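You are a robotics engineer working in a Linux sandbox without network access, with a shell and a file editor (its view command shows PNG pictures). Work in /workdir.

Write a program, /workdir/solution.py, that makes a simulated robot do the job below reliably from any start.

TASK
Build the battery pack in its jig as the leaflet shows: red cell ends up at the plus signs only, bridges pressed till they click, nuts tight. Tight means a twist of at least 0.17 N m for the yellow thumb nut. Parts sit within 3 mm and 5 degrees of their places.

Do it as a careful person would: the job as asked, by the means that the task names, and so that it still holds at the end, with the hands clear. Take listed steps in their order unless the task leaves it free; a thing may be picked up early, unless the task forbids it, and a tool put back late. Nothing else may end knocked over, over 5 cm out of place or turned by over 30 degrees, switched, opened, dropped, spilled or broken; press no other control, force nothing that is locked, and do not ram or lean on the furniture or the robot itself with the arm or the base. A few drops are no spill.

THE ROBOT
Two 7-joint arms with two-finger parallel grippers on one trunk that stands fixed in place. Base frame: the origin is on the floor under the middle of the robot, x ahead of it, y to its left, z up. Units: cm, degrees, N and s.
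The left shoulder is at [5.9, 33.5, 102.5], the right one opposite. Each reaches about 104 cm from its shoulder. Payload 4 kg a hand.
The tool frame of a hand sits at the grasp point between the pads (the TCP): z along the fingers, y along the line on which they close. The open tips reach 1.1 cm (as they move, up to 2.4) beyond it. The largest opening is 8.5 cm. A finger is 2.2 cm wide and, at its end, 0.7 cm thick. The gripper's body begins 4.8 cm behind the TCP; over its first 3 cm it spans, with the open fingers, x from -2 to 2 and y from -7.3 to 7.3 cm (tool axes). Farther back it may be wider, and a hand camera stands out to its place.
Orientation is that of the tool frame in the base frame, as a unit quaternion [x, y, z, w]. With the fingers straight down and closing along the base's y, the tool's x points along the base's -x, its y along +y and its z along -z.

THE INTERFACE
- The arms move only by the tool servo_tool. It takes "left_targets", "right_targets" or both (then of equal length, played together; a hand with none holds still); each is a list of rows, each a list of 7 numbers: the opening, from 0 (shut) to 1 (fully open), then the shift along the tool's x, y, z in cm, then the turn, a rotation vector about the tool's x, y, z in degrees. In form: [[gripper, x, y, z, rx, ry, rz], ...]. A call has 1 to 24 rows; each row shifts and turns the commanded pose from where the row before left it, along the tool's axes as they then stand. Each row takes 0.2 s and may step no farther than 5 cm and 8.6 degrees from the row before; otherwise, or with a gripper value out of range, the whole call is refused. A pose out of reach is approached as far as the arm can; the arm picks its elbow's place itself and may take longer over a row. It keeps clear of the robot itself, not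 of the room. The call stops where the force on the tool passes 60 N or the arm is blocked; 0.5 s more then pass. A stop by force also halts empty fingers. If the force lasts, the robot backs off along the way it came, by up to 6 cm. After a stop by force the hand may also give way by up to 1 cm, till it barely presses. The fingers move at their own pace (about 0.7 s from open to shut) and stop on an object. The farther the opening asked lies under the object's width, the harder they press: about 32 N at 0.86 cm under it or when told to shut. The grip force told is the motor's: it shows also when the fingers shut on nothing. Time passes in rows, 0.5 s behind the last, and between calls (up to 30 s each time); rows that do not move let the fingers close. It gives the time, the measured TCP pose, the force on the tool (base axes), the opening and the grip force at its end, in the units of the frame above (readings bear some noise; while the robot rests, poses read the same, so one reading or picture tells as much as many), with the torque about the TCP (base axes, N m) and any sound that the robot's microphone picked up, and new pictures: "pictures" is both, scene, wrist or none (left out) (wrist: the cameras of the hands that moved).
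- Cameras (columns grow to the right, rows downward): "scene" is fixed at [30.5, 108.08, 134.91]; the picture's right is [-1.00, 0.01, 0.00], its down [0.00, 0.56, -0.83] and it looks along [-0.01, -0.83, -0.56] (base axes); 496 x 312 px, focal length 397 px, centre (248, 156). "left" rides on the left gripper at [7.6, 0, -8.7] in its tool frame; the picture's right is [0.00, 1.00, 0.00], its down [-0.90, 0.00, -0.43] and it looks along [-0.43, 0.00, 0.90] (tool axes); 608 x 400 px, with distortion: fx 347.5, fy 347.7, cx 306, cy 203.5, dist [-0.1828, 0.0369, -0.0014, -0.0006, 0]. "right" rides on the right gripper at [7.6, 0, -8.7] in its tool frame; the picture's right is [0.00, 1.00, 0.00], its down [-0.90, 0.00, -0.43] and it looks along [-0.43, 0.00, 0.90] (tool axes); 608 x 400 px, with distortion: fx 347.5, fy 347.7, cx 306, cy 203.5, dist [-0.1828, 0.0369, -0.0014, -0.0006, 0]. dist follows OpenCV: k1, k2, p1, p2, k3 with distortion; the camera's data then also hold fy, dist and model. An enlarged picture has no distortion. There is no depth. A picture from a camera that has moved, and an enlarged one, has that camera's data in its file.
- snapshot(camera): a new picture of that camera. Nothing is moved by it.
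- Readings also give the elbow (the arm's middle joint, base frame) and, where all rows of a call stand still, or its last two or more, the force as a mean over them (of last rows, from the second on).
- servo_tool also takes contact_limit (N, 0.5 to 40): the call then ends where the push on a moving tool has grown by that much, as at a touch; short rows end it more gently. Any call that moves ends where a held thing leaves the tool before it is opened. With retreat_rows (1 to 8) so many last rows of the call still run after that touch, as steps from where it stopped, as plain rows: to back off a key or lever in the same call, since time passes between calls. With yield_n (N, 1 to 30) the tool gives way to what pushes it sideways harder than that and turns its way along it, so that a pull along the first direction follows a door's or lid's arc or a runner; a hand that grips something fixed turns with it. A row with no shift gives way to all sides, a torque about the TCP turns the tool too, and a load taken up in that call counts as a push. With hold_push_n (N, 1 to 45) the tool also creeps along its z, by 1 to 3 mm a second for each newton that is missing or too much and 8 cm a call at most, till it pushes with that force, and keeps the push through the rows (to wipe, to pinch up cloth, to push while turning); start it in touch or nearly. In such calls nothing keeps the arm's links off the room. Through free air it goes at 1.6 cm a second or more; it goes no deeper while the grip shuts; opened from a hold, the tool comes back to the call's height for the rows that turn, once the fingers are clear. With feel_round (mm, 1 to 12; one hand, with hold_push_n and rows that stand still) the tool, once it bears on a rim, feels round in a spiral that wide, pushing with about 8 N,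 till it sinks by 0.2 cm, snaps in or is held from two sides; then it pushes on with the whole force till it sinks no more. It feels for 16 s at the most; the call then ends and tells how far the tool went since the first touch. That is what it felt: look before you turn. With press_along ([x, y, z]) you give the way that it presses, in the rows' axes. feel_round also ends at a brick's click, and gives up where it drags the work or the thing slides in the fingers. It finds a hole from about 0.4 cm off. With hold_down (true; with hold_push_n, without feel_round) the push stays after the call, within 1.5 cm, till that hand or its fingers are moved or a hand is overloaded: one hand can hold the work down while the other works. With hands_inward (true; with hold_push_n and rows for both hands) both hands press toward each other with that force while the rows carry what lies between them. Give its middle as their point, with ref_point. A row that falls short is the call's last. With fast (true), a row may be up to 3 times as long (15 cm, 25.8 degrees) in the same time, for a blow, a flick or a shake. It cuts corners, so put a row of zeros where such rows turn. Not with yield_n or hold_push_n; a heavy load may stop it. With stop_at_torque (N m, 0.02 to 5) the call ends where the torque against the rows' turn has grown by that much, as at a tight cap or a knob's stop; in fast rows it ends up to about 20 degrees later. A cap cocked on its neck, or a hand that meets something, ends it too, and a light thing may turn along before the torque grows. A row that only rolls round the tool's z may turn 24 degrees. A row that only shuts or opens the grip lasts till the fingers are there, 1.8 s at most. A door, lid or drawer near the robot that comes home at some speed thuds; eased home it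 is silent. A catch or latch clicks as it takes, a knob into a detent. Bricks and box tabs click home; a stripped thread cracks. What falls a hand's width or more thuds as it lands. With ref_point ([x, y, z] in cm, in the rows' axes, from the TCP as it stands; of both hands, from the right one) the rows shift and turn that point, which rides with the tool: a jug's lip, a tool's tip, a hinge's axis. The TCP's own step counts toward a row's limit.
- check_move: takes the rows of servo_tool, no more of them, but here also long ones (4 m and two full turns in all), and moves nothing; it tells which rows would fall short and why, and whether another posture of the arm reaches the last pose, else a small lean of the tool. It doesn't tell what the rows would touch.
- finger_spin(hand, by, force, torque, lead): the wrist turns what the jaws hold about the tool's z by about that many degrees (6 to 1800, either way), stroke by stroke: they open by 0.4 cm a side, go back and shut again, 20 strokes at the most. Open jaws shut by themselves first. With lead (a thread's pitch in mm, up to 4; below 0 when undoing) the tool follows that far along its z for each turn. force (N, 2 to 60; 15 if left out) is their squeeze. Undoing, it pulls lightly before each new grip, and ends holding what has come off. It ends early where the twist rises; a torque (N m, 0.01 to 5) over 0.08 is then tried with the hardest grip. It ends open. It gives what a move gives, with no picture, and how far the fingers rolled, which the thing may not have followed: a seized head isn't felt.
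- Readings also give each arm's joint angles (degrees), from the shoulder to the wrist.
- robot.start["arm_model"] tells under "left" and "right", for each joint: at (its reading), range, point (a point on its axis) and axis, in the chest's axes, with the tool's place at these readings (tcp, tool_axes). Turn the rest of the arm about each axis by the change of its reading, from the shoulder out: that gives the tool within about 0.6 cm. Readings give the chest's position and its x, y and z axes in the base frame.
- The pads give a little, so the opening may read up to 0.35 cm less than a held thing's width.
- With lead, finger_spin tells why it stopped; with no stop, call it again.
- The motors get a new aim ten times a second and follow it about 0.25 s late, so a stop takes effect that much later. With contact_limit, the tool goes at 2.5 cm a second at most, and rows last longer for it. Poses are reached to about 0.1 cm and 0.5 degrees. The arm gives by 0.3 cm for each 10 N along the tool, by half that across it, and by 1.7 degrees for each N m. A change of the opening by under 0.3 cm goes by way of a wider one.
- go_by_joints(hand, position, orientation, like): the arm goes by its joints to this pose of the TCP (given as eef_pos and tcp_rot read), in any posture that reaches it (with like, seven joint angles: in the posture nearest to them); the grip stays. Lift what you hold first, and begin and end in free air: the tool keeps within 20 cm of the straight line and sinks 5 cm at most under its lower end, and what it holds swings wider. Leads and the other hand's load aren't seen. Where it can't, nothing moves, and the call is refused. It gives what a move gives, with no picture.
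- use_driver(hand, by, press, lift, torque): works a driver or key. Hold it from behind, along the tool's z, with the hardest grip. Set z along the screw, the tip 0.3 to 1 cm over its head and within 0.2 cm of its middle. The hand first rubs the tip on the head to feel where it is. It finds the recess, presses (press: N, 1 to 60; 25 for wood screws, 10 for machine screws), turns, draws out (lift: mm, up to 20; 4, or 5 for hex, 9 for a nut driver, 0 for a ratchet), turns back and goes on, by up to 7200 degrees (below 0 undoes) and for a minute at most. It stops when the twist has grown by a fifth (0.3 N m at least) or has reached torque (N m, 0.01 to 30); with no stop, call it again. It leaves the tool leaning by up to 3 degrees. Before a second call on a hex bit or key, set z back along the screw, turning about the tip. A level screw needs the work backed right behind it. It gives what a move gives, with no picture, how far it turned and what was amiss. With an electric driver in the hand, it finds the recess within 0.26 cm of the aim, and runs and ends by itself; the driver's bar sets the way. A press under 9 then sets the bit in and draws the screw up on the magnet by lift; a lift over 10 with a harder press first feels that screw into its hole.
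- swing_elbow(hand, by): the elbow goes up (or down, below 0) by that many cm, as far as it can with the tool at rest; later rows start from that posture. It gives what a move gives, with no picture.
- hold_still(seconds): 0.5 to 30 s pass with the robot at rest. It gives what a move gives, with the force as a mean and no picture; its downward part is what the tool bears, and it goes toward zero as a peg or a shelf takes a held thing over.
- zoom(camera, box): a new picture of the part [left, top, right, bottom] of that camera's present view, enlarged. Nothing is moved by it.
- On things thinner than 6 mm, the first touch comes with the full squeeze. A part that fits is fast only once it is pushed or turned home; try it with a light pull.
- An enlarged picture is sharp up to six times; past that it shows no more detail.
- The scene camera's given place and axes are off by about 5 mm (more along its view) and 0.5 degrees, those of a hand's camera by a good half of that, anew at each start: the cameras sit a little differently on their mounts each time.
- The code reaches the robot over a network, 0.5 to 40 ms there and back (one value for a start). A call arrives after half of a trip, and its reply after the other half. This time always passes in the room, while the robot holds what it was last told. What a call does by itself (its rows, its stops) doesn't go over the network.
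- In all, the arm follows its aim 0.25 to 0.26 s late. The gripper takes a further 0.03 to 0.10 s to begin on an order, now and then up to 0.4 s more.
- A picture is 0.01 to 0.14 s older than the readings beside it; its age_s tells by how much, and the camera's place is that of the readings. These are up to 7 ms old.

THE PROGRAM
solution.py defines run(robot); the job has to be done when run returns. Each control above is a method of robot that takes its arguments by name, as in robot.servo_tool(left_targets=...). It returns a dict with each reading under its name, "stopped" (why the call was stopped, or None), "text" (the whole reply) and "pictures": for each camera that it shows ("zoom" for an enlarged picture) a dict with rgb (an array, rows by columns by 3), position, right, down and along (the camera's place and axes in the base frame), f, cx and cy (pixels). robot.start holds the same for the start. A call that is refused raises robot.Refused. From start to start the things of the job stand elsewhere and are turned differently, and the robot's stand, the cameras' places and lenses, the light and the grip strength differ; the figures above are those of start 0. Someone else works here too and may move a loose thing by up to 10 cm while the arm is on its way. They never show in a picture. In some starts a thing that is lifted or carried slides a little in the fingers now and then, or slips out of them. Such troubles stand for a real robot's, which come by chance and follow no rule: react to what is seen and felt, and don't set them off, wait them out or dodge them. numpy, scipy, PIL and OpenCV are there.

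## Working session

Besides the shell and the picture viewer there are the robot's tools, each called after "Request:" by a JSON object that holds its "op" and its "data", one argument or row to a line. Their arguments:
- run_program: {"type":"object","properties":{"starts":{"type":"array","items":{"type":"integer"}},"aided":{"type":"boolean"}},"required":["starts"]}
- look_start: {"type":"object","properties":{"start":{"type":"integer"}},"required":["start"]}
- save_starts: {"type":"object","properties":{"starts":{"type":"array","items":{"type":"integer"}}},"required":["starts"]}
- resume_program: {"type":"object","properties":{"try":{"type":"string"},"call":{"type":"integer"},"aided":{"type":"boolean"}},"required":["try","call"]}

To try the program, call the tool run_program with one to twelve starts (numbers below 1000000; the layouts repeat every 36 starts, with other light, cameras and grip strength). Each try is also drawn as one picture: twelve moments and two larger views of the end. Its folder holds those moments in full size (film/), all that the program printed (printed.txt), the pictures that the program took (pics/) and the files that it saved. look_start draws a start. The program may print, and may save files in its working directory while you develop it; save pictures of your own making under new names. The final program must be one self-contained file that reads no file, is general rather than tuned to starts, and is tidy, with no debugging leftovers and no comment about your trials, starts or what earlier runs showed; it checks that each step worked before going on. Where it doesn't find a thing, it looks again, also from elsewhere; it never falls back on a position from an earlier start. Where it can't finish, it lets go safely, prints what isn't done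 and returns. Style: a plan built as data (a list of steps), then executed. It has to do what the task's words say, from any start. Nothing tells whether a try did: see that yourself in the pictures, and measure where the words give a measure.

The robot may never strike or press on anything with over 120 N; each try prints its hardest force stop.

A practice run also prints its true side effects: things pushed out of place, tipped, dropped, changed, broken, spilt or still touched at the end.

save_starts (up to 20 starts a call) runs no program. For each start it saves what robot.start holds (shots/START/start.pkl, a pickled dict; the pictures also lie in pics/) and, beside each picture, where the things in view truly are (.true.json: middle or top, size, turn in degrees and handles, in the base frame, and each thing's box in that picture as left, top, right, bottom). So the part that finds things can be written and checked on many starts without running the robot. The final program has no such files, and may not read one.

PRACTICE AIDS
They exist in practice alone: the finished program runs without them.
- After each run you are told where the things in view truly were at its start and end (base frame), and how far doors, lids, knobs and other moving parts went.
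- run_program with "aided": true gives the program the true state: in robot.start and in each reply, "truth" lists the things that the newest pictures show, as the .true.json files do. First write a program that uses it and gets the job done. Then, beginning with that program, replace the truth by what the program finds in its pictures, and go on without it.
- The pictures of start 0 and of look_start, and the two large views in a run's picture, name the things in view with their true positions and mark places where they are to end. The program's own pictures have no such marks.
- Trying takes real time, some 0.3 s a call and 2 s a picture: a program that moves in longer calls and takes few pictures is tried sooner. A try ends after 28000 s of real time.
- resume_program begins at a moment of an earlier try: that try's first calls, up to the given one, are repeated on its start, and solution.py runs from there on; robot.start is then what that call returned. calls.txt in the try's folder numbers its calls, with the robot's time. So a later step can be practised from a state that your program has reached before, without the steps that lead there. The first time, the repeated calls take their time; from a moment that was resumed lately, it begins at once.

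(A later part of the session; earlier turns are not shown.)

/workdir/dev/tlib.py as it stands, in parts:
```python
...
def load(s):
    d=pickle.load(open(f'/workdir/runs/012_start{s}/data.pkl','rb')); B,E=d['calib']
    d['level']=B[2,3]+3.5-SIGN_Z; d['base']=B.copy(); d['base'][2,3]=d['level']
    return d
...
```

```bash
cd /workdir; cat src/50_bench.py src/60_choose.py
```

```text
# ---------------------------------------------------------------- what is where on the bench

WORK_RADIUS = 52.0
MAP_SIZE = 130, 180
MAP = grid(np.arange(MAP_SIZE[0]), np.arange(MAP_SIZE[1]) - 90, 0)
LEAFLET_SURFACE = np.vstack([board(np.linspace(-21, 21, 29), np.linspace(0, 29.7, 21)),
                             *(grid(np.linspace(-21, 21, 15), 13.5 + 5.9 * s, 26.5 * (1 - s))
                               for s in np.linspace(0, 1, 10))])
POST_SURFACE = np.vstack([circle(0.5 if z < SLEEVE_TOP else 0.3, z, x, 8)[:, :3]
                          for x in POSTS for z in np.arange(POST_TIP, SIGN_Z, -0.4)])


@dataclass(eq=False)
class Part:
    """A thing and its pose; sharpness is the pixels to a centimetre at which that was measured."""
    shape: Shape
    pose: np.ndarray
    sharpness: float = 0.0

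    @property
    def place(self):
        return self.pose[:3, 3]

    def surface(self):
        return apply(self.pose, self.shape.surface)

    def update(self, seen):
        self.pose = min((seen.pose @ spin for spin in self.shape.spins), key=lambda T: turn_between(T, self.pose))
        self.sharpness = seen.sharpness

    def in_view(self, view):
        return view.shows(view.project(self.surface())).mean()

    def overlaps(self, other):
        inner = apply(inverse(self.pose), other.place + 0.6 * (other.surface() - other.place))
        return (np.abs(inner) < np.array(self.shape.size) / 2).all(1).any()

    def stands_on(self, point, margin=0.0):
        """Whether the point lies over or under this upright thing."""
        return (np.abs(apply(inverse(self.pose), point)[:2]) < np.array(self.shape.size[:2]) / 2 + margin).all()


class Bench:
    """The base, the leaflet, the loose parts and the fitted ones, as last seen."""

    def __init__(self, base):
        self.base = base
        self.leaflet = None
        self.loose, self.fitted = [], []
        self.mat_seen = np.zeros(len(MAP), bool)

    @property
    def level(self):
        return self.base[2, 3]

    def all_of(self, shape):
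        return [part for part in self.loose if part.shape is shape]

    def lacks(self, shape):
        return shape.count - sum(part.shape is shape for part in self.loose + self.fitted)

    def on_mat(self, points):
        index = np.rint(points[:, :2] - MAP[0, :2]).astype(int)
        return self.mat_seen.reshape(MAP_SIZE)[tuple(index.clip(0, np.array(MAP_SIZE) - 1).T)].all()

    def jig(self):
        return Part(JIG, self.base @ pose(UP * JIG.size[2] / 2))

    def obstacles(self, but=None):
        """Points on everything that a hand must keep off."""
        parts = [self.jig(), Part(BASE, self.base @ pose(UP * SIGN_Z / 2)), *self.loose, *self.fitted]
        points = [apply(self.base, POST_SURFACE), *(part.surface() for part in parts if part is not but)]
        return np.vstack(points if self.leaflet is None else [*points, apply(self.leaflet, LEAFLET_SURFACE)])

    def find_leaflet(self, views):
        if self.leaflet is None:
            steps = np.arange(-36, 37, LEAFLET_REST.step)
            found = spot(views, LEAFLET_REST, self.base[:3, 3] + grid(steps, steps, 0), 0.25)
            self.leaflet = found[0][1] if found else None
        if self.leaflet is not None:
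            steps = np.arange(-3, 3.1, 0.4)
            found = spot(views, LEAFLET_REST, self.leaflet[:3, 3] + grid(steps, steps, 0), 0.25,
                         heading(self.leaflet[:3, 0]) + np.arange(-5, 5.1, 1.0))
            self.leaflet = found[0][1] if found else self.leaflet

    def measure(self, view, shape, guess, slack):
        """The part near a guess, fitted to its edges, and the share of them that is found."""
        round_it = apply(flat(*guess[:2, 3], self.level, heading(guess[:3, 0])), border(*np.add(shape.size[:2], 1), 0, 0.5))
        wood, mat = (view.test(round_it, (colour,))[1].sum() for colour in ("wood", "mat"))
        racked = shape is CELL and upright(guess) and any(rack.stands_on(guess[:3, 3]) for rack in self.all_of(RACK))
        foot = self.level + (RACK_FLOOR if racked else -MAT_THICKNESS * (wood > 4 * mat + 3))
        guess = pose((*guess[:2, 3], foot + shape.size[2 if upright(guess) else 1] / 2), guess[:3, :3])
        floor = self.level + RACK.size[2] + 0.3 if racked else -math.inf
        turn = 0.0 if shape.round and upright(guess) else math.degrees(2 * slack / max(shape.size))
        T, edges = fit_edges(view, shape, guess, (slack, slack, 0, 0, 0, turn), floor=floor)
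        return Part(shape, T, view.scale(T[:3, 3]) * edges * Part(shape, T).in_view(view)), edges

    def sightings(self, view, shapes):
        """The loose parts of these shapes in a picture; no two of them claim the same pixels."""
        def mistaken(new):
            own = view.cover(new.surface()) & view.mask(new.shape.colours)
            return (own & fitted).sum() > 0.3 * own.sum()

        fitted = np.any([view.hidden, *(view.cover(part.surface(), 1) for part in self.fitted if part.shape in shapes)], 0)
        candidates = [(1.0, *self.measure(view, part.shape, part.pose, max(0.4, 3 / part.sharpness)))
                      for part in self.loose if part.shape in shapes and part.in_view(view) > 0.4]
        for rest in (rest for rest in RESTS if rest.shape in shapes):
            places = likely_places(view, rest, self.level, self.base[:3, 3], WORK_RADIUS)
            for score, spotted in spot([view], rest, places)[:3 * rest.shape.count]:
                part, edges = self.measure(view, rest.shape, spotted @ pose(UP * rest.height, rest.turn), 0.6)
                if part.in_view(view) > 0.93 and not self.jig().stands_on(part.place) and not mistaken(part):
                    candidates.append((0.8 + 0.2 * score, part, edges))
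        found, claimed = [], np.zeros_like(view.hidden)
        for _, part, edges in sorted(candidates, key=lambda c: -c[0] * c[2]):
            covered = view.cover(part.surface()) & ~view.hidden
            if edges > 0.65 and view.mask(part.shape.colours)[covered].mean() > 0.33 and claimed[covered].mean() < 0.6:
                found.append(part)
                claimed |= covered
        return found

    def vanished(self, view, part):
        """Whether the picture shows the bare table where the part should be."""
        inner = part.place + 0.7 * (part.surface() - part.place)
        (seen, bare), (_, own) = view.test(inner, TABLE), view.test(inner, part.shape.colours)
        return view.scale(part.place) > 6 and seen.mean() > 0.6 and (bare.sum() - 3 * own.sum()) > 0.65 * seen.sum()

    def observe(self, view):
        """Bring the loose parts up to date with a picture. Gives those that it shows."""
        if self.leaflet is not None:
            view.hidden |= view.cover(apply(self.leaflet, LEAFLET_SURFACE))
        self.mat_seen |= view.test(MAP + UP * self.level, ("mat",))[1]
        shown = []
        for alike in ((RACK, SPACER), (HOOD,), (CELL,), (BRIDGE,), (NUT,)):
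            wanted = [shape for shape in alike if sum(part.shape is shape for part in self.fitted) < shape.count]
            for new in self.sightings(view, wanted):
                rivals = [part for part in self.loose if part.shape in alike and part not in shown
                          and new.overlaps(part)]
                known = next((part for part in rivals if part.shape is new.shape), None)
                if known is None:
                    self.loose.append(new)
                elif new.sharpness > 0.8 * known.sharpness or gap_xy(known.place, new.place) > 6 / new.sharpness:
                    known.update(new)
                self.loose = [part for part in self.loose if part is known or part not in rivals]
                shown.append(known or new)
        self.loose = [part for part in self.loose if part in shown or not self.vanished(view, part)]
        return shown

# ---------------------------------------------------------------- choosing a hand and a grip

PITCHES = (0, 7, -7, 14, -14, 22, -22, 30, -30, 38, -38, 45, -45, 52, -52, 57, 61)
OPEN_BY, RELEASE_BY = 1.3, 0.9
EASY = 9.0


@dataclass
class Seat:
    """Where a part is to sit, and from how far above it is guided in."""
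    pose: np.ndarray
    depth: float
    on_pack: bool = False


@dataclass
class Transfer:
    """A way to take a part and bring it to a seat; the grip is the tool's pose in the part's axes."""
    cost: float
    arm: Arm
    part: Part
    take: np.ndarray
    grip: np.ndarray
    width: float
    gap: float
    seat: Seat = None


def grip_from_above(shape, turn, pitch, along=0.0, lengthwise=False):
    """The tool's pose in the part's axes that holds it from above once it stands so, and the width held."""
    R, width = tool_turn(90 * lengthwise, pitch), shape.size[not lengthwise]
    tip = R[:, 2] * (1, 1, 0) + (along, 0, shape.grip_z + PAD_HALF * abs(R[2, 0]))
    return pose(turn=turn) @ pose(tip - tip_reach(width) * R[:, 2], R), width


def standing(T):
    """The turn of a part that stands the same way up as at this pose."""
    return np.eye(3) if T[2, 2] > 0 else END_OVER_END


def backed_off(T, by):
    return T @ pose((0, 0, -by))


def cheapest(ways):
    return min((way for way in ways if way and way.cost < math.inf), key=lambda way: way.cost, default=None)


class Chooser:
    """Weighs the ways of taking and putting parts by reach, lean and room."""

    def __init__(self, bench, arms):
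        self.bench, self.arms = bench, arms
        self.shunned = []
        self.margin = 1.0

    def effort(self, arm, room, T, gap, lift, slack=0.0):
        """What it costs to work at this pose and to rise straight from it; infinite if that can't be done."""
        top = shifted(T, UP * lift)
        if not all(arm.reaches(end, -slack, 152 + 20 * slack) for end in (top, T)):
            return math.inf
        if any(gap_xy(arm.wrist(T), other.park[:3, 3]) < 22 for other in self.arms if other is not arm):
            return math.inf
        things, table = room.round_hand(T, gap)
        things = np.minimum.reduce([things, room.round_hand(backed_off(T, 3), gap)[0], room.round_hand(top, gap)[0]])
        if min(things[:4].min() / 0.15, things[4:].min() / 0.4, table[4:].min() / 0.5,
               room.round_forearm(arm, T) / 1.5) < self.margin - 2 * slack:
            return math.inf
        failures = sum(tried is arm and gap_xy(old[:3, 3], T[:3, 3]) < 3 and turn_between(old, T) < 25
                       for tried, old in self.shunned)
        return (angle_between(T[:3, 2], -UP) / 10 + 1.5 * ((1 - things / 1.5).clip(0) ** 2).sum() + 3 * failures
                + max(abs(arm.roll(T)) - 105, 0) / 25
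                + max(np.linalg.norm(arm.wrist(top) - arm.shoulder) - arm.span + 3, 0) / 3)

    def take(self, arm, room, part, grip, width):
        """The cheapest way to get this grip on a loose part, or None. Shutting jaws turn a skew bridge straight."""
        skews = (0,) if part.shape is not BRIDGE else (0, 12, -12, 24, -24, 33, -33) if width < 3 else (0, 12, -12, 20, -20)
        best = None
        for skew, spin in itertools.product(skews, part.shape.spins):
            lying = turned(part.pose, UP * skew, part.place) @ spin
            T = lying @ grip
            sunk = max(room.level + 0.22 + PAD_HALF * abs(T[2, 0]) - backed_off(T, -tip_reach(width))[2, 3], 0)
            if abs(T[2, 1]) > 0.2 or T[2, 2] > -0.45 or sunk > (0.95 if part.shape is CELL else 0.3):
                continue
            T, gap = shifted(T, UP * sunk), width + OPEN_BY + 3 * abs(math.sin(math.radians(skew)))
            cost = abs(skew) / 6 + sunk + 0.5 * arm.way_to(T)
            if not best or cost < best.cost:
                cost += self.effort(arm, room, T, gap, 2.5)
                best = cheapest([best, Transfer(cost, arm, part, T, inverse(lying) @ T, width, gap)])
        return best

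    def takes(self, room, part, turn, pitch, lengthwise=False):
        """The ways to take a part such that the tool leans by pitch once the part stands with this turn."""
        for arm, along in itertools.product(self.arms, (0, 3, -3, 5.5, -5.5) if part.shape.size[0] > 9 else (0,)):
            way = self.take(arm, room, part, *grip_from_above(part.shape, turn, pitch, along, lengthwise))
            if way:
                yield replace(way, cost=way.cost + abs(along) / 1.5 + lengthwise)

    def put(self, room, way, seat):
        """The cost of the best way to seat a part that is held so, and the part's pose there."""
        ways = []
        for T in (seat.pose @ spin for spin in way.part.shape.spins):
            tool = T @ way.grip
            cost = self.effort(way.arm, room, tool, way.width + RELEASE_BY, seat.depth + 1.0)
            ways.append((cost + 0.5 * way.arm.way_to(tool, way.take)
                         + seat.on_pack * (angle_between(tool[:3, 2], -UP) / 13) ** 2, T))
        return min(ways, key=lambda way: way[0])

    def direct(self, room, part, seat, pitches=PITCHES):
        """The best transfer of a part to a seat in one go, or None."""
        best = None
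        for pitch in pitches:
            if best and best.cost < abs(pitch) / 5:
                break
            for way in self.takes(room, part, standing(seat.pose), pitch):
                if not best or way.cost < best.cost:
                    best = cheapest([best, replace(way, cost=way.cost + self.put(room, way, seat)[0], seat=seat)])
        return best

    def rests_for(self, room, part, turn):
        """Free seats on which a part can wait, the nearest first: in the rack for a cell, else on the mat."""
        bench, shape = self.bench, part.shape
        if shape is CELL:
            for rack, x in itertools.product(bench.all_of(RACK), RACK_HOLES):
                T = rack.pose @ pose((x, 0, RACK_FLOOR + (CELL.size[2] - RACK.size[2]) / 2), turn)
                if all(gap_xy(other.place, T[:3, 3]) > 1.5 for other in bench.all_of(CELL)):
                    yield Seat(T, RACK.size[2] - RACK_FLOOR)
            return
        places = MAP[bench.mat_seen & (MAP[:, :2] % 3 == 0).all(1)] + UP * (bench.level + shape.size[2] / 2)
        for place in sorted(places, key=lambda place: gap_xy(place, part.place)):
            if gap_xy(place, bench.base[:3, 3]) < 32 and any(
                    arm.reaches(pose(place + UP * 7, tool_turn(heading(arm.shoulder - place)))) for arm in self.arms):
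                for yaw in (0,) if shape.round else range(0, 180, 30):
                    T = flat(*place, yaw) @ pose(turn=turn)
                    if bench.on_mat(apply(T, 1.2 * shape.surface)) and room.round_part(shape, T, table=False) > 2.0:
                        yield Seat(T, 0.5)

    def by_way_of_a_rest(self, room, part, seat):
        """The first leg of the best transfer that sets the part down once on its way, or None."""
        turn = standing(seat.pose)
        takes = sorted((way for pitch in PITCHES for lengthwise in {False, part.shape is BRIDGE}
                        for way in self.takes(room, part, turn, pitch, lengthwise)), key=lambda way: way.cost)[:5]
        found = []
        for rest in itertools.islice(self.rests_for(room, part, turn), 200 if takes else 0):
            first = cheapest(replace(way, cost=way.cost + self.put(room, way, rest)[0], seat=rest) for way in takes)
            second = first and self.direct(room, Part(part.shape, rest.pose), seat, PITCHES[:7])
            if second:
                found.append(replace(first, cost=first.cost + second.cost))
            if len(found) > 11:
                break
        return cheapest(found)

    def transfer(self, parts, seat):
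        """The best next transfer for one of these parts, or None. Tight ways count only if no others do."""
        rooms = [(Room(self.bench, part), part) for part in parts]
        for self.margin in (1.0, 0.3):
            best = cheapest(self.direct(room, part, seat) for room, part in rooms)
            if not best or best.cost > EASY:
                best = cheapest([best, *(self.by_way_of_a_rest(room, part, seat) for room, part in rooms)])
            if best:
                return best
        return None
```

```bash
cd /workdir; cat src/70_looking.py src/80_building.py
```

```text
# ---------------------------------------------------------------- getting about and looking

TABLE_GUESS = 74.2
OVERVIEWS = ((38, 22, 120), (42, 45, 120), (52, 10, 118), (27, 8, 120))
# the hand's turn from the outward direction, its outward lean, its distance, and how far aside it looks
BASE_VIEWS = ((60, 0, 34, 7), (115, 26, 27, -6), (180, 4, 29, 5), (245, 26, 34, -8), (300, 0, 27, 6))
CRUISING_HEIGHTS = (8.0, 12.5, 17.0, 23.0, 30.0)


class Looker:
    """Moves the hands through free air and learns the bench from their cameras."""

    def __init__(self, robot):
        self.robot = robot
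        self.arms = [Arm(robot, side) for side in ("right", "left")]
        self.bench = None

    def picture(self, arm):
        view = View(self.robot.snapshot(camera=arm.side)["pictures"][arm.side], arm.camera_error, arm.mat_colour)
        arm.mat_colour = view.mat
        if not arm.load:
            for block in finger_blocks(arm.gap):
                view.hidden |= view.cover(apply(arm.tool, grid(*block)), 3)
        return view

    def look(self, arm):
        return self.bench.observe(self.picture(arm))

    def raised(self, arm, room, T, gap, height):
        """T, lifted till the hand and its load are that high over the table."""
        lowest = room.round_hand(T, gap)[1].min()
        if arm.load:
            lowest = min(lowest, apply(T, arm.load.surface())[:, 2].min() - room.level)
        return arm.within_reach(shifted(T, UP * max(height - lowest, 0)))

    def travel(self, arm, goal, gap=None):
        """Go to a pose by the lowest way that clears everything. The other hand makes room first."""
        for other in self.arms:
            if other is not arm and np.linalg.norm(other.aim[:3, 3] - other.park[:3, 3]) > 5 and goal is not arm.park:
                self.travel(other, other.park)
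        arm.raise_elbow()
        room, width = Room(self.bench), max(arm.gap, gap or 0)
        ends = min(room.on_the_way(arm, T, width) for T in (arm.aim, goal))

        def spare(corners, wanted):
            route = [corners[0], *arm.route(corners)]
            poses = [T for A, B in zip(route, route[1:]) for T in line(A, B, 1.6, 9)]
            return min((room.on_the_way(arm, T, width) - wanted - 0.5 * (not arm.reaches(T, -0.3, 175)) for T in poses),
                       default=0.0)

        best = -math.inf, None
        for height in CRUISING_HEIGHTS:
            up, over = (self.raised(arm, room, T, width, height) for T in (arm.aim, goal))
            least = min(spare([up, over], 1.5), *(spare(leg, min(ends, 0.6) - 0.15)
                                                  for leg in ([arm.aim, up], [over, goal])))
            best = max(best, (least, (up, over, goal)), key=lambda way: way[0])
            if least >= 0:
                break
        if best[0] < -1.0:
            raise Trouble(f"no free way for the {arm.side} hand")
        arm.go(*best[1], gap=gap)

    def view_of(self, arm, target, turn, lean, distance, aside=0.0):
        """A pose in reach and in free air from which the hand's camera sees the target, or None."""
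        outward, room = heading(target - arm.shoulder), Room(self.bench)
        upright_view = arm.viewpoint(target + aside * bearing(outward + turn + 90), outward + turn, distance)
        too_near = arm.overreach(upright_view)[1] > 0
        for degrees in range(0, -30, -4) if too_near and not lean else range(lean, 62, 4):
            T = turned(upright_view, -degrees * bearing(outward + 90), target)
            if (arm.reaches(T, 1.0, 140) and room.on_the_way(arm, T, MAX_GAP) > 2.5
                    and room.round_hand(T, MAX_GAP)[1].min() > CRUISING_HEIGHTS[0]):
                return T
        return None

    def find_base(self):
        """Look down on the table from high up till the base is found and its signs are read."""
        views, places = [], grid(np.arange(20, 100, BASE_REST.step), np.arange(-60, 70, BASE_REST.step), TABLE_GUESS)
        surroundings = Probe(ring(12.5, 0, 16), ("mat",), 0.4)
        for x, y, z in OVERVIEWS:
            for arm in self.arms:
                arm.go(arm.within_reach(pose((x, y * arm.outward, z), tool_turn(20 * arm.outward))))
                views.append(self.picture(arm))
                if arm is self.arms[0]:
                    arm.go(arm.park)
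            on_mat = places[agreement(views, surroundings, places[:, None] + surroundings.points) > 0.9]
            for _, guess in spot(views, BASE_REST, on_mat, 0.4)[:2]:
                self.bench = Bench(guess)
                self.bench.find_leaflet(views + [View(self.robot.start["pictures"]["scene"])])
                T = self.view_of(arm, guess[:3, 3] + UP * SIGN_Z, BASE_VIEWS[0][0] * arm.outward, 0, 36)
                if T is not None:
                    self.travel(arm, T)
                    base = match_signs(self.picture(arm), guess)
                    if base is not None:
                        self.bench.base = base
                        return list(zip(self.arms * len(OVERVIEWS), views))
                    self.travel(arm, arm.park)
            arm.go(arm.park)
        raise Trouble("the base was not found")

    def calibrate(self, arm):
        """Measure the base and this camera's mount together, from several sides. Gives the views."""
        views, sightings = [], []
        for shift in (0, 25):
            for turn, lean, distance, aside in BASE_VIEWS:
                target = self.bench.base[:3, 3] + UP * SIGN_Z
                T = self.view_of(arm, target, (turn + shift) * arm.outward, lean, distance, aside)
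                if T is None:
                    continue
                self.travel(arm, T)
                views.append(self.picture(arm))
                base = match_signs(views[-1], self.bench.base)
                if base is not None and turn_between(base, self.bench.base) < 20:
                    numbers, pixels = sign_middles(views[-1], base)
                    if len(numbers) > 4:
                        sightings.append((views[-1], numbers, pixels))
            if len(sightings) > 3:
                break
        if len(sightings) < 3:
            raise Trouble(f"the {arm.side} camera can't read the signs on the base")
        arm.base, arm.camera_error = adjust(self.bench.base, sightings)
        self.bench.base = arm.base
        return [(arm, view) for view in views]

    def survey(self):
        views = self.find_base()
        for arm in reversed(self.arms):
            views = self.calibrate(arm) + views
        self.bench.base = shifted(arm.base, np.mean([other.base - arm.base for other in self.arms], 0)[:3, 3])
        for arm, view in views:
            view.correct(arm.camera_error)
        self.bench.find_leaflet([view for _, view in views])
        for _, view in views:
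            self.bench.observe(view)

    def search(self, found, near=None):
        """Look over the bench, first round a given place, till found() is true."""
        places = apply(self.bench.base, [(0, 0, 0), *(r * bearing(a + r) for r in (20, 38) for a in range(0, 360, 60))])
        if near is not None:
            places = [(*near[:2], self.bench.level), *sorted(places, key=lambda place: gap_xy(place, near))]
        for turns, distance in (((180, 120, 240, 70, 290), 36), ((70, 290, 120, 240, 180), 27)):
            for place in map(np.array, places):
                arms = sorted(self.arms, key=lambda arm: gap_xy(place, arm.shoulder) + 0.3 * gap_xy(place, arm.aim[:3, 3]))
                views = ((arm, self.view_of(arm, place, turn, 0, distance)) for arm in arms for turn in turns)
                arm, T = next((view for view in views if view[1] is not None), (None, None))
                if arm:
                    self.travel(arm, T, MAX_GAP)
                    self.look(arm)
                    if found():
                        return True
        return False

# ---------------------------------------------------------------- taking and fitting parts

ATTEMPTS = 6


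def pad_depth(shape, T):
    """How far the tool must back off for its tips to be clear of a part that it holds from above."""
    return (shape.size[2] / 2 - shape.grip_z) / max(-T[2, 2], 0.6) + 1.0


def pad_frame(tool):
    """Axes between the pads: y along the line on which they close, z up."""
    return flat(*apply(tool, (0, 0, 1.5)), heading(tool[:3, 1]) - 90)


class Builder(Looker):
    """Carries out the steps of the plan, checking each."""

    def __init__(self, robot):
        super().__init__(robot)
        self.chooser = self.way = None

    def prepare(self):
        self.survey()
        self.chooser = Chooser(self.bench, self.arms)

    def stock(self, step):
        """The loose parts fit for a step: those that have toppled, and those that stand the right way up."""
        parts = self.bench.all_of(step.shape)
        return [part for part in parts if not upright(part.pose) or (part.pose[2, 2] > 0) == step.red_up]

    def follow_part(self, way):
        """Look at the part again and move the grip with it; false if it is gone or no longer fit to take so."""
        before = way.part.pose
        if way.part not in self.look(way.arm):
            self.bench.loose = [part for part in self.bench.loose if part is not way.part]
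            return False
        way.take = way.part.pose @ inverse(before) @ way.take
        effort = self.chooser.effort(way.arm, Room(self.bench, way.part), way.take, way.gap, 2.5, slack=0.4)
        return gap_xy(before[:3, 3], way.part.place) < 1.5 and turn_between(before, way.part.pose) < 20 and effort < math.inf

    def approach(self, step):
        """Bring an open hand just over a part for this step. Gives the transfer that is to follow."""
        for _ in range(8):
            if not self.stock(step) and not self.search(lambda: self.stock(step)):
                raise Trouble(f"no {step.shape.name} is to be found")
            parts, seat = self.stock(step), step.seat(self.bench.base)
            toppled = [part for part in parts if not upright(part.pose)]
            way = self.chooser.transfer(toppled, seat) or self.chooser.transfer(parts, seat)
            if not way:
                self.search(lambda: True, self.stock(step)[0].place)
                raise Trouble(f"no hand can get at the {step.shape.name}")
            arm, depth = way.arm, pad_depth(step.shape, way.take)
            self.chooser.shunned.append((arm, way.take))
            hover = self.raised(arm, Room(self.bench), backed_off(way.take, depth + 4), way.gap, 5.0)
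            self.travel(arm, hover, way.gap)
            self.chooser.shunned.pop()
            if self.follow_part(way):
                if arm.slide(backed_off(way.take, depth), contact_limit=6)["stopped"]:
                    raise Trouble(f"the hand met something on its way to the {step.shape.name}")
                if self.follow_part(way):
                    return way
        raise Trouble(f"the {step.shape.name} is never where it was seen")

    def take(self, way):
        arm, part = way.arm, way.part
        self.chooser.shunned.append((arm, way.take))
        arm.slide(backed_off(way.take, pad_depth(part.shape, way.take) - 0.6), 0.4)
        arm.slide(way.take, 0.4, contact_limit=4)
        miss = (inverse(arm.tool) @ way.take)[:3, 3]
        if np.linalg.norm(miss) > 0.45:
            raise Trouble(f"the fingers can't get round the {part.shape.name}")
        arm.grip(0)
        if not -0.5 < arm.gap - way.width < 0.6:
            arm.grip(way.gap)
            raise Trouble(f"the fingers missed the {part.shape.name}")
        self.chooser.shunned.pop()
        self.bench.loose.remove(part)
        arm.load = Part(part.shape, pose(miss * (1, 0, 1)) @ inverse(way.grip))
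        arm.follow(line(arm.aim, shifted(arm.aim, UP * 2.5), 1.0))

    def check_grip(self, arm):
        """See whether the load has slid down or turned in the fingers."""
        view, shape, T = self.picture(arm), arm.load.shape, arm.tool @ arm.load.pose
        slid, edges = fit_edges(view, shape, shifted(T, -UP * 0.8), (0, 0.15, 1.3, 0, 0, 0), pad_frame(arm.tool))
        turned_too, more = fit_edges(view, shape, slid, (0.4, 0.15, 0.4, 0, 12, 0), pad_frame(arm.tool))
        self.log_load("slid", arm, view, slid, edges)
        self.log_load("full", arm, view, turned_too, more)
        if edges < 0.62 and more > edges + 0.15:
            arm.hold(turned_too)
        elif edges > 0.4 and abs(slid[2, 3] - T[2, 3]) > 0.25:
            arm.hold(slid)

    def log_load(self, *args):
        pass

    def put(self, way, seat):
        """Carry the load to its seat and guide it home. Gives the pose that it was meant to have."""
        arm, shape = way.arm, way.part.shape
        goal = self.chooser.put(Room(self.bench), way, seat)[1]

        def tool_at(height):
            return shifted(goal, UP * height) @ inverse(arm.load.pose)

        def height():
            return (arm.tool @ arm.load.pose - goal)[2, 3]

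        self.travel(arm, arm.within_reach(tool_at(seat.depth + 2.0)))
        for attempt in range(3):
            self.check_grip(arm)
            arm.slide(tool_at(seat.depth + 0.8), 0.5, contact_limit=4)
            arm.slide(tool_at(seat.depth + 0.3), 0.3, contact_limit=4)
            heard = arm.slide(tool_at(-0.8), 0.25, contact_limit=4)["text"]
            down = list(-arm.aim[2, :3])
            if height() > 0.35:
                heard += arm.follow([arm.aim] * 3, hold_push_n=8, feel_round=3, press_along=down)["text"]
            clicks = shape is BRIDGE and seat.on_pack
            if clicks and height() < 0.6 and "heard: snap" not in heard:
                heard += arm.follow([arm.aim] * 6, hold_push_n=15, press_along=down)["text"]
            if "heard: snap" in heard if clicks else height() < 0.35:
                return goal
            arm.slide(tool_at(seat.depth + 1.0), 0.7)
        raise Trouble(f"the {shape.name} won't go home")

    def let_go(self, arm, shape):
        arm.load = None
        arm.grip(arm.gap + RELEASE_BY + 0.15)
        arm.slide(backed_off(arm.tool, pad_depth(shape, arm.tool)), 1.0)

    def shows_seated(self, view, step):
        """Whether the picture shows the part's upper face at its seat; None if that is out of sight."""
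        T, (length, width, height) = step.seat(self.bench.base).pose, step.shape.size
        face = ring(0.36 * width, 0) if step.shape.round else border(length - 0.5, width - 0.7, 0, 0.5)
        face = apply(T, face) + UP * height / 2
        if step.shape is CELL and not step.red_up:
            seen, red = view.test(face, ("red",))
            share = (1 - 2 * red.mean()) * (view.test(T[:3, 3] + ring(0.85, height / 2 - 0.1), ("purple",))[1].mean() > 0.1)
        else:
            seen, own = view.test(face, step.shape.colours[-1:])
            share = own.sum() / max(seen.sum(), 1)
        self.log_load("seated", share, seen.mean())
        return share > 0.4 if seen.mean() > 0.4 else None

    def fit(self, step):
        """Bring a part to its seat, by way of resting places if need be, and see that it stays there."""
        for _ in range(4):
            self.way = way = self.approach(step)
            self.take(way)
            goal = self.put(way, step.seat(way.arm.base) if way.seat.on_pack else way.seat)
            self.let_go(way.arm, step.shape)
            if way.seat.on_pack:
                self.shows_seated(self.picture(way.arm), step)
                self.bench.fitted.append(Part(step.shape, goal))
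                return
            self.bench.loose.append(Part(step.shape, goal, 5.0))
        raise Trouble(f"the {step.shape.name} can't be brought to the pack")

    def set_aside(self, arm):
        """Put the load down on a free place."""
        room, shape, T = Room(self.bench), arm.load.shape, arm.tool @ arm.load.pose
        rests = itertools.islice(self.chooser.rests_for(room, Part(shape, T), standing(T)), 300)
        rest = next((rest for rest in rests if self.chooser.put(room, self.way, rest)[0] < math.inf), None)
        if rest is None:
            raise Trouble(f"there is no place to put the {shape.name} down")
        goal = self.put(self.way, rest)
        self.let_go(arm, shape)
        self.bench.loose.append(Part(shape, goal, 5.0))

    def recover(self, trouble):
        """Get the hands empty and into free air, and look for whatever has fallen."""
        for arm in self.arms:
            if arm.load:
                arm.slide(shifted(arm.aim, UP * 2.5), 1.0)
                self.set_aside(arm)
            if arm.aim[2, 3] < TABLE_GUESS + 20:
                arm.grip(min(max(arm.gap, arm.opening) + RELEASE_BY * (arm.opening < arm.gap), MAX_GAP))
                arm.slide(arm.within_reach(shifted(backed_off(arm.aim, 3), UP * 3)), 2.0)
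        if isinstance(trouble, Dropped):
            self.robot.hold_still(seconds=2)
            self.search(lambda: not self.bench.lacks(trouble.shape), trouble.place)

    def withdraw(self):
        """Let go of everything and take both hands away."""
        self.recover(None)
        for arm in self.arms if self.bench else ():
            self.travel(arm, arm.park)
```

```bash
cd /workdir; cat src/85_nuts.py src/90_plan.py; cat dev/wrap.py; cat dev/sumr.sh dev/ed.py dev/show.py
```

```text
# ---------------------------------------------------------------- running the nuts down

STROKE_STEP, LIGHT_GRIP = 11.0, 1.9
NUT_HOME, THREAD_TURNS, THREAD_PITCH = 9.8, 6.0, 0.1
SEATING_TWIST, PROVING_TWIST, FINAL_TURN = 0.1, 0.24, 12.0


class Fitter(Builder):
    """Also screws the thumb nuts down."""

    def __init__(self, robot):
        super().__init__(robot)
        self.turns = {}

    def stroke_round(self, nut):
        """The arm and the poses of the longest stroke round a nut, with no more lean than it takes."""
        room, strokes = Room(self.bench, nut), []
        for arm, pitch in itertools.product(self.arms, (0, 8, 15, 22, 30, 38, 45)):
            grip, width = grip_from_above(NUT, np.eye(3), pitch)
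            yaws = heading(arm.shoulder - nut.place) + STROKE_STEP * np.arange(12, -13, -1)
            poses = [flat(*nut.place, yaw) @ grip for yaw in yaws]
            for fits, run in itertools.groupby(
                    poses, lambda T: self.chooser.effort(arm, room, T, width + OPEN_BY, 2.0) < math.inf):
                run = list(run)
                if fits and len(run) > 3:
                    strokes.append((len(run) - pitch / 4 - 3 * arm.way_to(run[0]), arm, run))
        if not strokes:
            raise Trouble("no hand can turn the nut")
        return max(strokes, key=lambda stroke: stroke[0])[1:]

    def turn(self, arm, nut, degrees, row, **options):
        """Turn the hand clockwise round the nut. Gives the degrees turned, and whether the twist stopped it."""
        start, count = arm.aim, math.ceil(abs(degrees) / row)
        angles = degrees * np.arange(1, count + 1) / count
        if start[2, 2] < -0.998:
            poses = [start @ flat(0, 0, 0, angle) for angle in angles]
        else:
            poses = [turned(start, -UP * angle, nut.place) for angle in angles]
        stopped = arm.follow(poses, **options)["stopped"]
        if stopped and "torque grew" not in stopped:
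            raise Trouble(f"the hand was stopped while it turned the nut: {stopped}")
        return min(zip(angles, poses), key=lambda step: turn_between(step[1], arm.tool))[0], bool(stopped)

    def pinch(self, arm, nut, at, gap):
        """Open, go back round the nut to the start of the stroke, and take hold again."""
        arm.grip(NUT.size[0] + OPEN_BY)
        self.turn(arm, nut, (heading(arm.aim[:3, 1]) - heading(at[:3, 1]) - 30) % 360 - 330, ROLL_DEG)
        arm.slide(at)
        arm.grip(gap)
        if abs(arm.gap - NUT.size[0]) > 0.25:
            raise Trouble("the nut is not between the fingers")

    def screw_down(self, step):
        """Run the nut down with a light grip; once it resists, tighten it with the full one."""
        nut = min((part for part in self.bench.fitted if part.shape is NUT),
                  key=lambda part: gap_xy(part.place, step.seat(self.bench.base).pose[:3, 3]))
        nut.pose = step.seat(self.bench.base).pose
        arm, stroke = self.stroke_round(nut)
        start, span = stroke[0], STROKE_STEP * (len(stroke) - 1)
        self.travel(arm, arm.within_reach(shifted(start, UP * 4)), NUT.size[0] + OPEN_BY)
        if arm.slide(start, 0.5, contact_limit=4)["stopped"]:
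            raise Trouble("the fingers can't get round the nut")
        made, resists = self.turns.setdefault(nut, [0.0]), False
        for _ in range(math.ceil(2 * THREAD_TURNS * 360 / span) + 4):
            self.pinch(arm, nut, start, 0 if resists else LIGHT_GRIP)
            if resists:
                twist = PROVING_TWIST - np.clip(arm.read("torque")[2], -0.12, 0.06)
                degrees, tight = self.turn(arm, nut, min(span - FINAL_TURN, 60), 2.5, stop_at_torque=twist)
                if tight and made[0] < THREAD_TURNS - 1.5:
                    raise Trouble("the nut binds before it is down")
                if tight:
                    self.turn(arm, nut, FINAL_TURN, 2.0)
                    return self.let_go(arm, NUT)
                resists = False
            else:
                arm.slide(shifted(arm.aim, -UP * THREAD_PITCH))
                degrees, resists = self.turn(arm, nut, span, ROLL_DEG, stop_at_torque=SEATING_TWIST)
                resists |= made[0] + degrees / 360 > THREAD_TURNS + 0.3
            made[0] += degrees / 360
        raise Trouble("the nut turns without getting tight")

# ---------------------------------------------------------------- the plan, as the leaflet gives it

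@dataclass
class Step:
    """One thing to do with a part: where along the base, how high its foot ends, and from what height it is guided."""
    words: str
    action: object
    shape: Shape
    x: float
    foot: float
    entry: float
    red_up: bool = True

    def seat(self, base):
        turn = np.eye(3) if self.red_up else END_OVER_END
        return Seat(base @ pose((self.x, 0, self.foot + self.shape.size[2] / 2), turn), self.entry - self.foot, True)


PLAN = [
    *(Step(f"cell, red end up, at plus sign {n}", Fitter.fit, CELL, x, 1.1, SIGN_Z)
      for n, x in enumerate(POCKETS[PLUS], 1)),
    *(Step(f"cell, red end down, at minus sign {n}", Fitter.fit, CELL, x, 1.1, SIGN_Z, red_up=False)
      for n, x in enumerate(POCKETS[~PLUS], 1)),
    Step("spacer over the cells", Fitter.fit, SPACER, 0.0, SLEEVE_TOP, POST_TIP),
    *(Step(f"bridge {n} clicked in", Fitter.fit, BRIDGE, x, 7.65, 8.4)
      for n, x in enumerate(POCKETS.reshape(3, 2).mean(1), 1)),
    Step("hood over the bridges", Fitter.fit, HOOD, 0.0, 8.0, POST_TIP),
    *(step for n, x in enumerate(POSTS, 1) for step in (
        Step(f"thumb nut {n} on its post", Fitter.fit, NUT, x, 10.4, POST_TIP),
        Step(f"thumb nut {n} tight", Fitter.screw_down, NUT, x, NUT_HOME, POST_TIP))),
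]


def persist(fitter, action, *arguments):
    """Do something; after each trouble, set things straight and try again. True once it is done."""
    trouble = None
    for _ in range(ATTEMPTS):
        try:
            if trouble:
                fitter.recover(trouble)
            action(fitter, *arguments)
            return True
        except (Trouble, fitter.robot.Refused) as error:
            trouble = error
            print(f"Trouble: {trouble}.")
    return False


def run(robot):
    fitter = Fitter(robot)
    left = list(PLAN)
    if persist(fitter, Fitter.prepare):
        while left and persist(fitter, left[0].action, left[0]):
            left.pop(0)
    persist(fitter, Fitter.withdraw)
    print("Not done: " + "; ".join(step.words for step in left) + "." if left else "The pack is built.")
"""dev wrapper: logs calls, dumps states for resume"""
import sys,time,pickle,os,glob,traceback; sys.path.insert(0,'/workdir/dev')
import sol
from sol import *
import truth as TR
np.set_printoptions(precision=2,suppress=True,linewidth=200)
NAMES={'purple cell':CELL,'cell spacer':SPACER,'link bridge':BRIDGE,'pack hood':HOOD,'yellow thumb nut':NUT}
SHAPES={s.name:s for s in (CELL,SPACER,BRIDGE,HOOD,NUT,RACK,BASE,JIG)}
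class Proxy:
    def __init__(s,robot,n=0):
        s.r=robot; s.start=robot.start; s.Refused=robot.Refused; s.n=n; s.t=0; s.truth=robot.start.get('truth'); s.f=open('log.txt','w'); s.npic=0; s.t0=time.time()
    def log(s,*a):
        print(f'[{s.n} {s.t:.0f}s]',*a,file=s.f); s.f.flush()
    def __getattr__(s,name):
        f=getattr(s.r,name)
        def call(**k):
            who='>'.join(fr.name for fr in traceback.extract_stack()[:-1] if fr.filename.endswith('sol.py') and fr.name not in('follow','<lambda>','run','persist','fit','<genexpr>','slide','go','picture','screw_down'))
            try: r=f(**k)
            except s.r.Refused as e:
                s.log(who,name,'REFUSED',e); raise
            s.n+=1; s.t=r.get('t',s.t)
            if r.get('pictures'):
                s.npic+=len(r['pictures']); s.pic=next(iter(r['pictures'].values())); s.truth=r.get('truth',s.truth)
            side='left' if 'left_targets' in k or k.get('hand')=='left' else 'right'
            if name in('snapshot','zoom'): s.log(who,name,k['camera'],'pic',s.npic)
            else:
                extra=[l for l in r['text'].split('\n') if not l.startswith(('t:','left_','right_','chest','truth')) and 'joints allow' not in l]
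                s.log(who,side[0],name[:6],len(k.get(side+'_targets',())),{a:b for a,b in k.items() if 'targets' not in a and a not in('hand','press_along','ref_point')} or '',r.get(side+'_eef_pos'),'F',r.get(side+'_ft_force'),'M',r.get(side+'_torque'),'g',r.get(side+'_finger_gap'),r.get(side+'_finger_force'),' | '.join(extra)[:260])
            return r
        return call
class P(pickle.Pickler):
    def persistent_id(s,o):
        if isinstance(o,Proxy): return 'robot'
        if isinstance(o,Shape): return o.name
class U(pickle.Unpickler):
    def persistent_load(s,i): return s.robot if i=='robot' else SHAPES[i]
def dump(b,tag):
    for a in b.arms: a.readings={k:v for k,v in a.readings.items() if k not in('pictures','truth')}
    P(open(f'state_{b.robot.n}_{tag}.pkl','wb')).dump(b)
def restore(robot,path):
    u=U(open(path,'rb')); u.robot=Proxy(robot,int(os.path.basename(path).split('_')[1])); return u.load()
def true_near(px,shape,place):
    c=[t for t in px.truth or [] if NAMES.get(t['name']) is shape]
    return min(c,key=lambda t:np.linalg.norm(np.array(t['centre'])-place),default=None)
def layout(robot):
    L=robot.start['left_eef_pos']
    return min(range(36),key=lambda s:np.linalg.norm(np.array(TR.start(s)['left_eef_pos'])-L))
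def log_load(self,tag,*a):
    px=self.robot
    if tag=='seated': return px.log('   SEATED %.2f %.2f'%a)
    arm,view,W,edges=a
    N=arm.tool@arm.load.pose; t=true_near(px,arm.load.shape,W[:3,3]); F=pad_frame(arm.tool)[:3,:3]
    tr=None if t is None else (np.array(t['centre'])-N[:3,3])@F
    px.log('   LOAD',tag,arm.load.shape.name,'pitch %.0f'%angle_between(arm.tool[:3,2],-UP),'fit',(W-N)[:3,3]@F,'turn %.1f'%(rotvec(W[:3,:3]@N[:3,:3].T)@F)[1],'e %.2f'%edges,'true',tr,t and t['tilt'])
    if tag!='full': pickle.dump(dict(tag=tag,pic=px.pic,err=arm.camera_error,mat=view.mat,tool=arm.tool,gap=arm.gap,load=arm.load.pose,shape=arm.load.shape.name,t=t,truth=px.truth,level=self.bench.level,base=arm.base),open(f'load_{px.n:03d}.pkl','wb'))
Builder.log_load=log_load
def brief(px,shape=None): return [(t['name'][-4:],t['centre'],t['yaw'],t['tilt']) for t in px.truth or [] if t['name'] in NAMES and (shape is None or NAMES[t['name']] is shape)]
_recover=Builder.recover
def recover(self,trouble):
    px=self.robot
    if trouble: px.log('TROUBLE',trouble); dump(self,'trouble')
    _recover(self,trouble)
    if isinstance(trouble,Dropped): px.log('AFTER DROP',trouble.shape.name,trouble.place,brief(px,trouble.shape),'lacks',self.bench.lacks(trouble.shape))
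Builder.recover=recover
_persist=sol.persist
def persist(f,action,*a):
    px=f.robot; i=PLAN.index(a[0]) if a else action.__name__
    dump(f,f'step{i}'); ok=_persist(f,action,*a)
    px.log('DONE' if ok else 'FAILED',i,'real',round(time.time()-px.t0),[np.array(x.read('joint angles')).round().astype(int).tolist() for x in f.arms])
    if i=='prepare' and ok: px.log('prep',[x.base[:3,3] for x in f.arms],[round(heading(x.base[:3,0]),1) for x in f.arms],{s.name:len(f.bench.all_of(s)) for s in SHAPES.values()})
    return ok
sol.persist=persist
_pic=Looker.picture
def picture(self,arm):
    v=_pic(self,arm); px=self.robot
    pickle.dump(dict(pic=px.pic,err=arm.camera_error,mat=v.mat,tool=arm.tool,gap=arm.gap,loaded=bool(arm.load),truth=px.truth,side=arm.side),open(f'pic_{px.n:03d}.pkl','wb'))
    return v
Looker.picture=picture
def dev_run(robot):
    sol.print=lambda *a: (px.log('PRINT',*a), print(str(a[0])[:70]) if not a[0].startswith('Trouble') else None)
    px=Proxy(robot); sol.run(px)
def dev_resume(robot,path,first):
    f=restore(robot,path); px=f.robot
    sol.print=lambda *a: (px.log('PRINT',*a), print(str(a[0])[:70]))
    return f
def view_at(run,n):
    d=pickle.load(open(f'/workdir/runs/{run}/pic_{n:03d}.pkl','rb')); v=View(d['pic'],d['err'],d['mat'])
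    if not d['loaded']:
        for b in finger_blocks(d['gap']): v.hidden|=v.cover(apply(d['tool'],grid(*b)),3)
    return v,d
def state_at(run,n):
    class R: start={}; Refused=Exception
    f=max((f for f in glob.glob(f'/workdir/runs/{run}/state_*.pkl') if int(os.path.basename(f).split('_')[1])<=n),key=lambda f:int(os.path.basename(f).split('_')[1]))
    cwd=os.getcwd(); os.chdir('/tmp'); b=restore(R,f); os.chdir(cwd); return b
def overlay(v,parts):
    im=v.rgb.copy(); im[v.hidden]=im[v.hidden]//2+np.array([0,0,60],np.uint8)
    for p in parts:
        pts,_=visible_edges(p.shape,apply(inverse(p.pose),v.eye))
        for q in v.project(apply(p.pose,pts)): cv2.circle(im,tuple(np.rint(q).astype(int)),1,(0,255,0),-1)
    return im
#!/bin/bash
# summary of a batch
for d in /workdir/runs/$1_*; do echo "== $(basename $d) $(grep -c . $d/calls.txt) calls; $(grep -E 'DONE|FAILED' $d/log.txt | tail -1 | cut -d' ' -f1-6)"; grep -E 'TROUBLE|AFTER|FAILED|REFUSED|swing_' $d/log.txt | sed -E "s/, /,/g; s/'//g; s/  +/ /g" | cut -c1-${2:-150} | head -${3:-8}; done
def edit(path,*pairs):
    path='/workdir/src/'+path+'.py' if '/' not in path else path
    s=open(path).read()
    for a,b in pairs:
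        if isinstance(a,tuple):
            i=s.index(a[0]); j=s.index(a[1],i) if a[1] else len(s); s=s[:i]+b+s[j:]
        else:
            assert s.count(a)==1,(path,a,s.count(a)); s=s.replace(a,b)
    open(path,'w').write(s)
import cv2,numpy as np
def sheet(ims,nc,out='/workdir/m.png',sc=1,labels=None,rgb=True):
    h=max(i.shape[0] for i in ims);w=max(i.shape[1] for i in ims);res=[]
    for k,i in enumerate(ims):
        if i.ndim==2: i=np.dstack([i]*3)
        a=np.zeros((h,w,3),np.uint8);a[:i.shape[0],:i.shape[1]]=i[:,:,::-1] if rgb else i
        a=cv2.resize(a,None,fx=sc,fy=sc,interpolation=cv2.INTER_AREA if sc<1 else cv2.INTER_CUBIC)
        if labels: cv2.putText(a,str(labels[k]),(3,12),0,0.45,(0,255,255),1)
        res.append(a)
    while len(res)%nc: res.append(np.zeros_like(res[0]))
    cv2.imwrite(out,np.vstack([np.hstack(res[i:i+nc]) for i in range(0,len(res),nc)]))
```

```bash
cd /workdir
cat dev/truth.py; ls runs | tail -30; ls runs/017_start0 | head -20; du -sh runs; df -h /workdir | tail -1; python3 - <<'E'
import pickle
d=pickle.load(open(sorted(__import__('glob').glob('/workdir/runs/017_start0/pic_*.pkl'))[20],'rb'))
print(d.keys()); print(d['truth'][:3])
E
```

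```text
import json,pickle,numpy as np
def things(s):
    names={}
    for c in ['scene','left','right']:
        for x in json.load(open(f'/workdir/shots/{s%36}/pics/000_{c}.true.json'))['things']:
            names[(x['name'],tuple(x['centre']))]=x
    return list(names.values())
def start(s): return pickle.load(open(f'/workdir/shots/{s}/start.pkl','rb'))
007_start11
008_start11
009_start11
010_start11
011_start11
012_start0
012_start12
012_start5
012_start7
013_start0
013_start11
013_start12
013_start7
014_start0
014_start11
015_start0
015_start11
015_start12
015_start20
015_start3
015_start7
016_start12
017_start0
017_start1
017_start11
017_start2
017_start20
017_start3
017_start4
017_start7
calls.txt
film
film.png
load_046.pkl
load_062.pkl
load_078.pkl
load_096.pkl
load_112.pkl
load_139.pkl
load_339.pkl
load_355.pkl
load_372.pkl
load_388.pkl
load_394.pkl
load_411.pkl
load_428.pkl
load_510.pkl
log.txt
pic_002.pkl
pic_007.pkl
1.6G	runs
/dev/vda        252G  3.0G   79G   4% /
dict_keys(['pic', 'err', 'mat', 'tool', 'gap', 'loaded', 'truth', 'side'])
[{'name': 'purple cell', 'centre': [45.5, 32.6, 83.2], 'size': [1.8, 1.8, 6.5], 'yaw': 36.0, 'tilt': 1, 'foot_top_z': [79.9, 86.4]}, {'name': 'purple cell', 'centre': [32.5, 54.0, 77.8], 'size': [1.8, 1.8, 6.5], 'yaw': -90.0, 'tilt': 180, 'foot_top_z': [74.6, 81.1]}, {'name': 'purple cell', 'centre': [26.8, 40.6, 77.4], 'size': [1.8, 1.8, 6.5], 'yaw': 17.0, 'tilt': 0, 'foot_top_z': [74.2, 80.7]}]
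```

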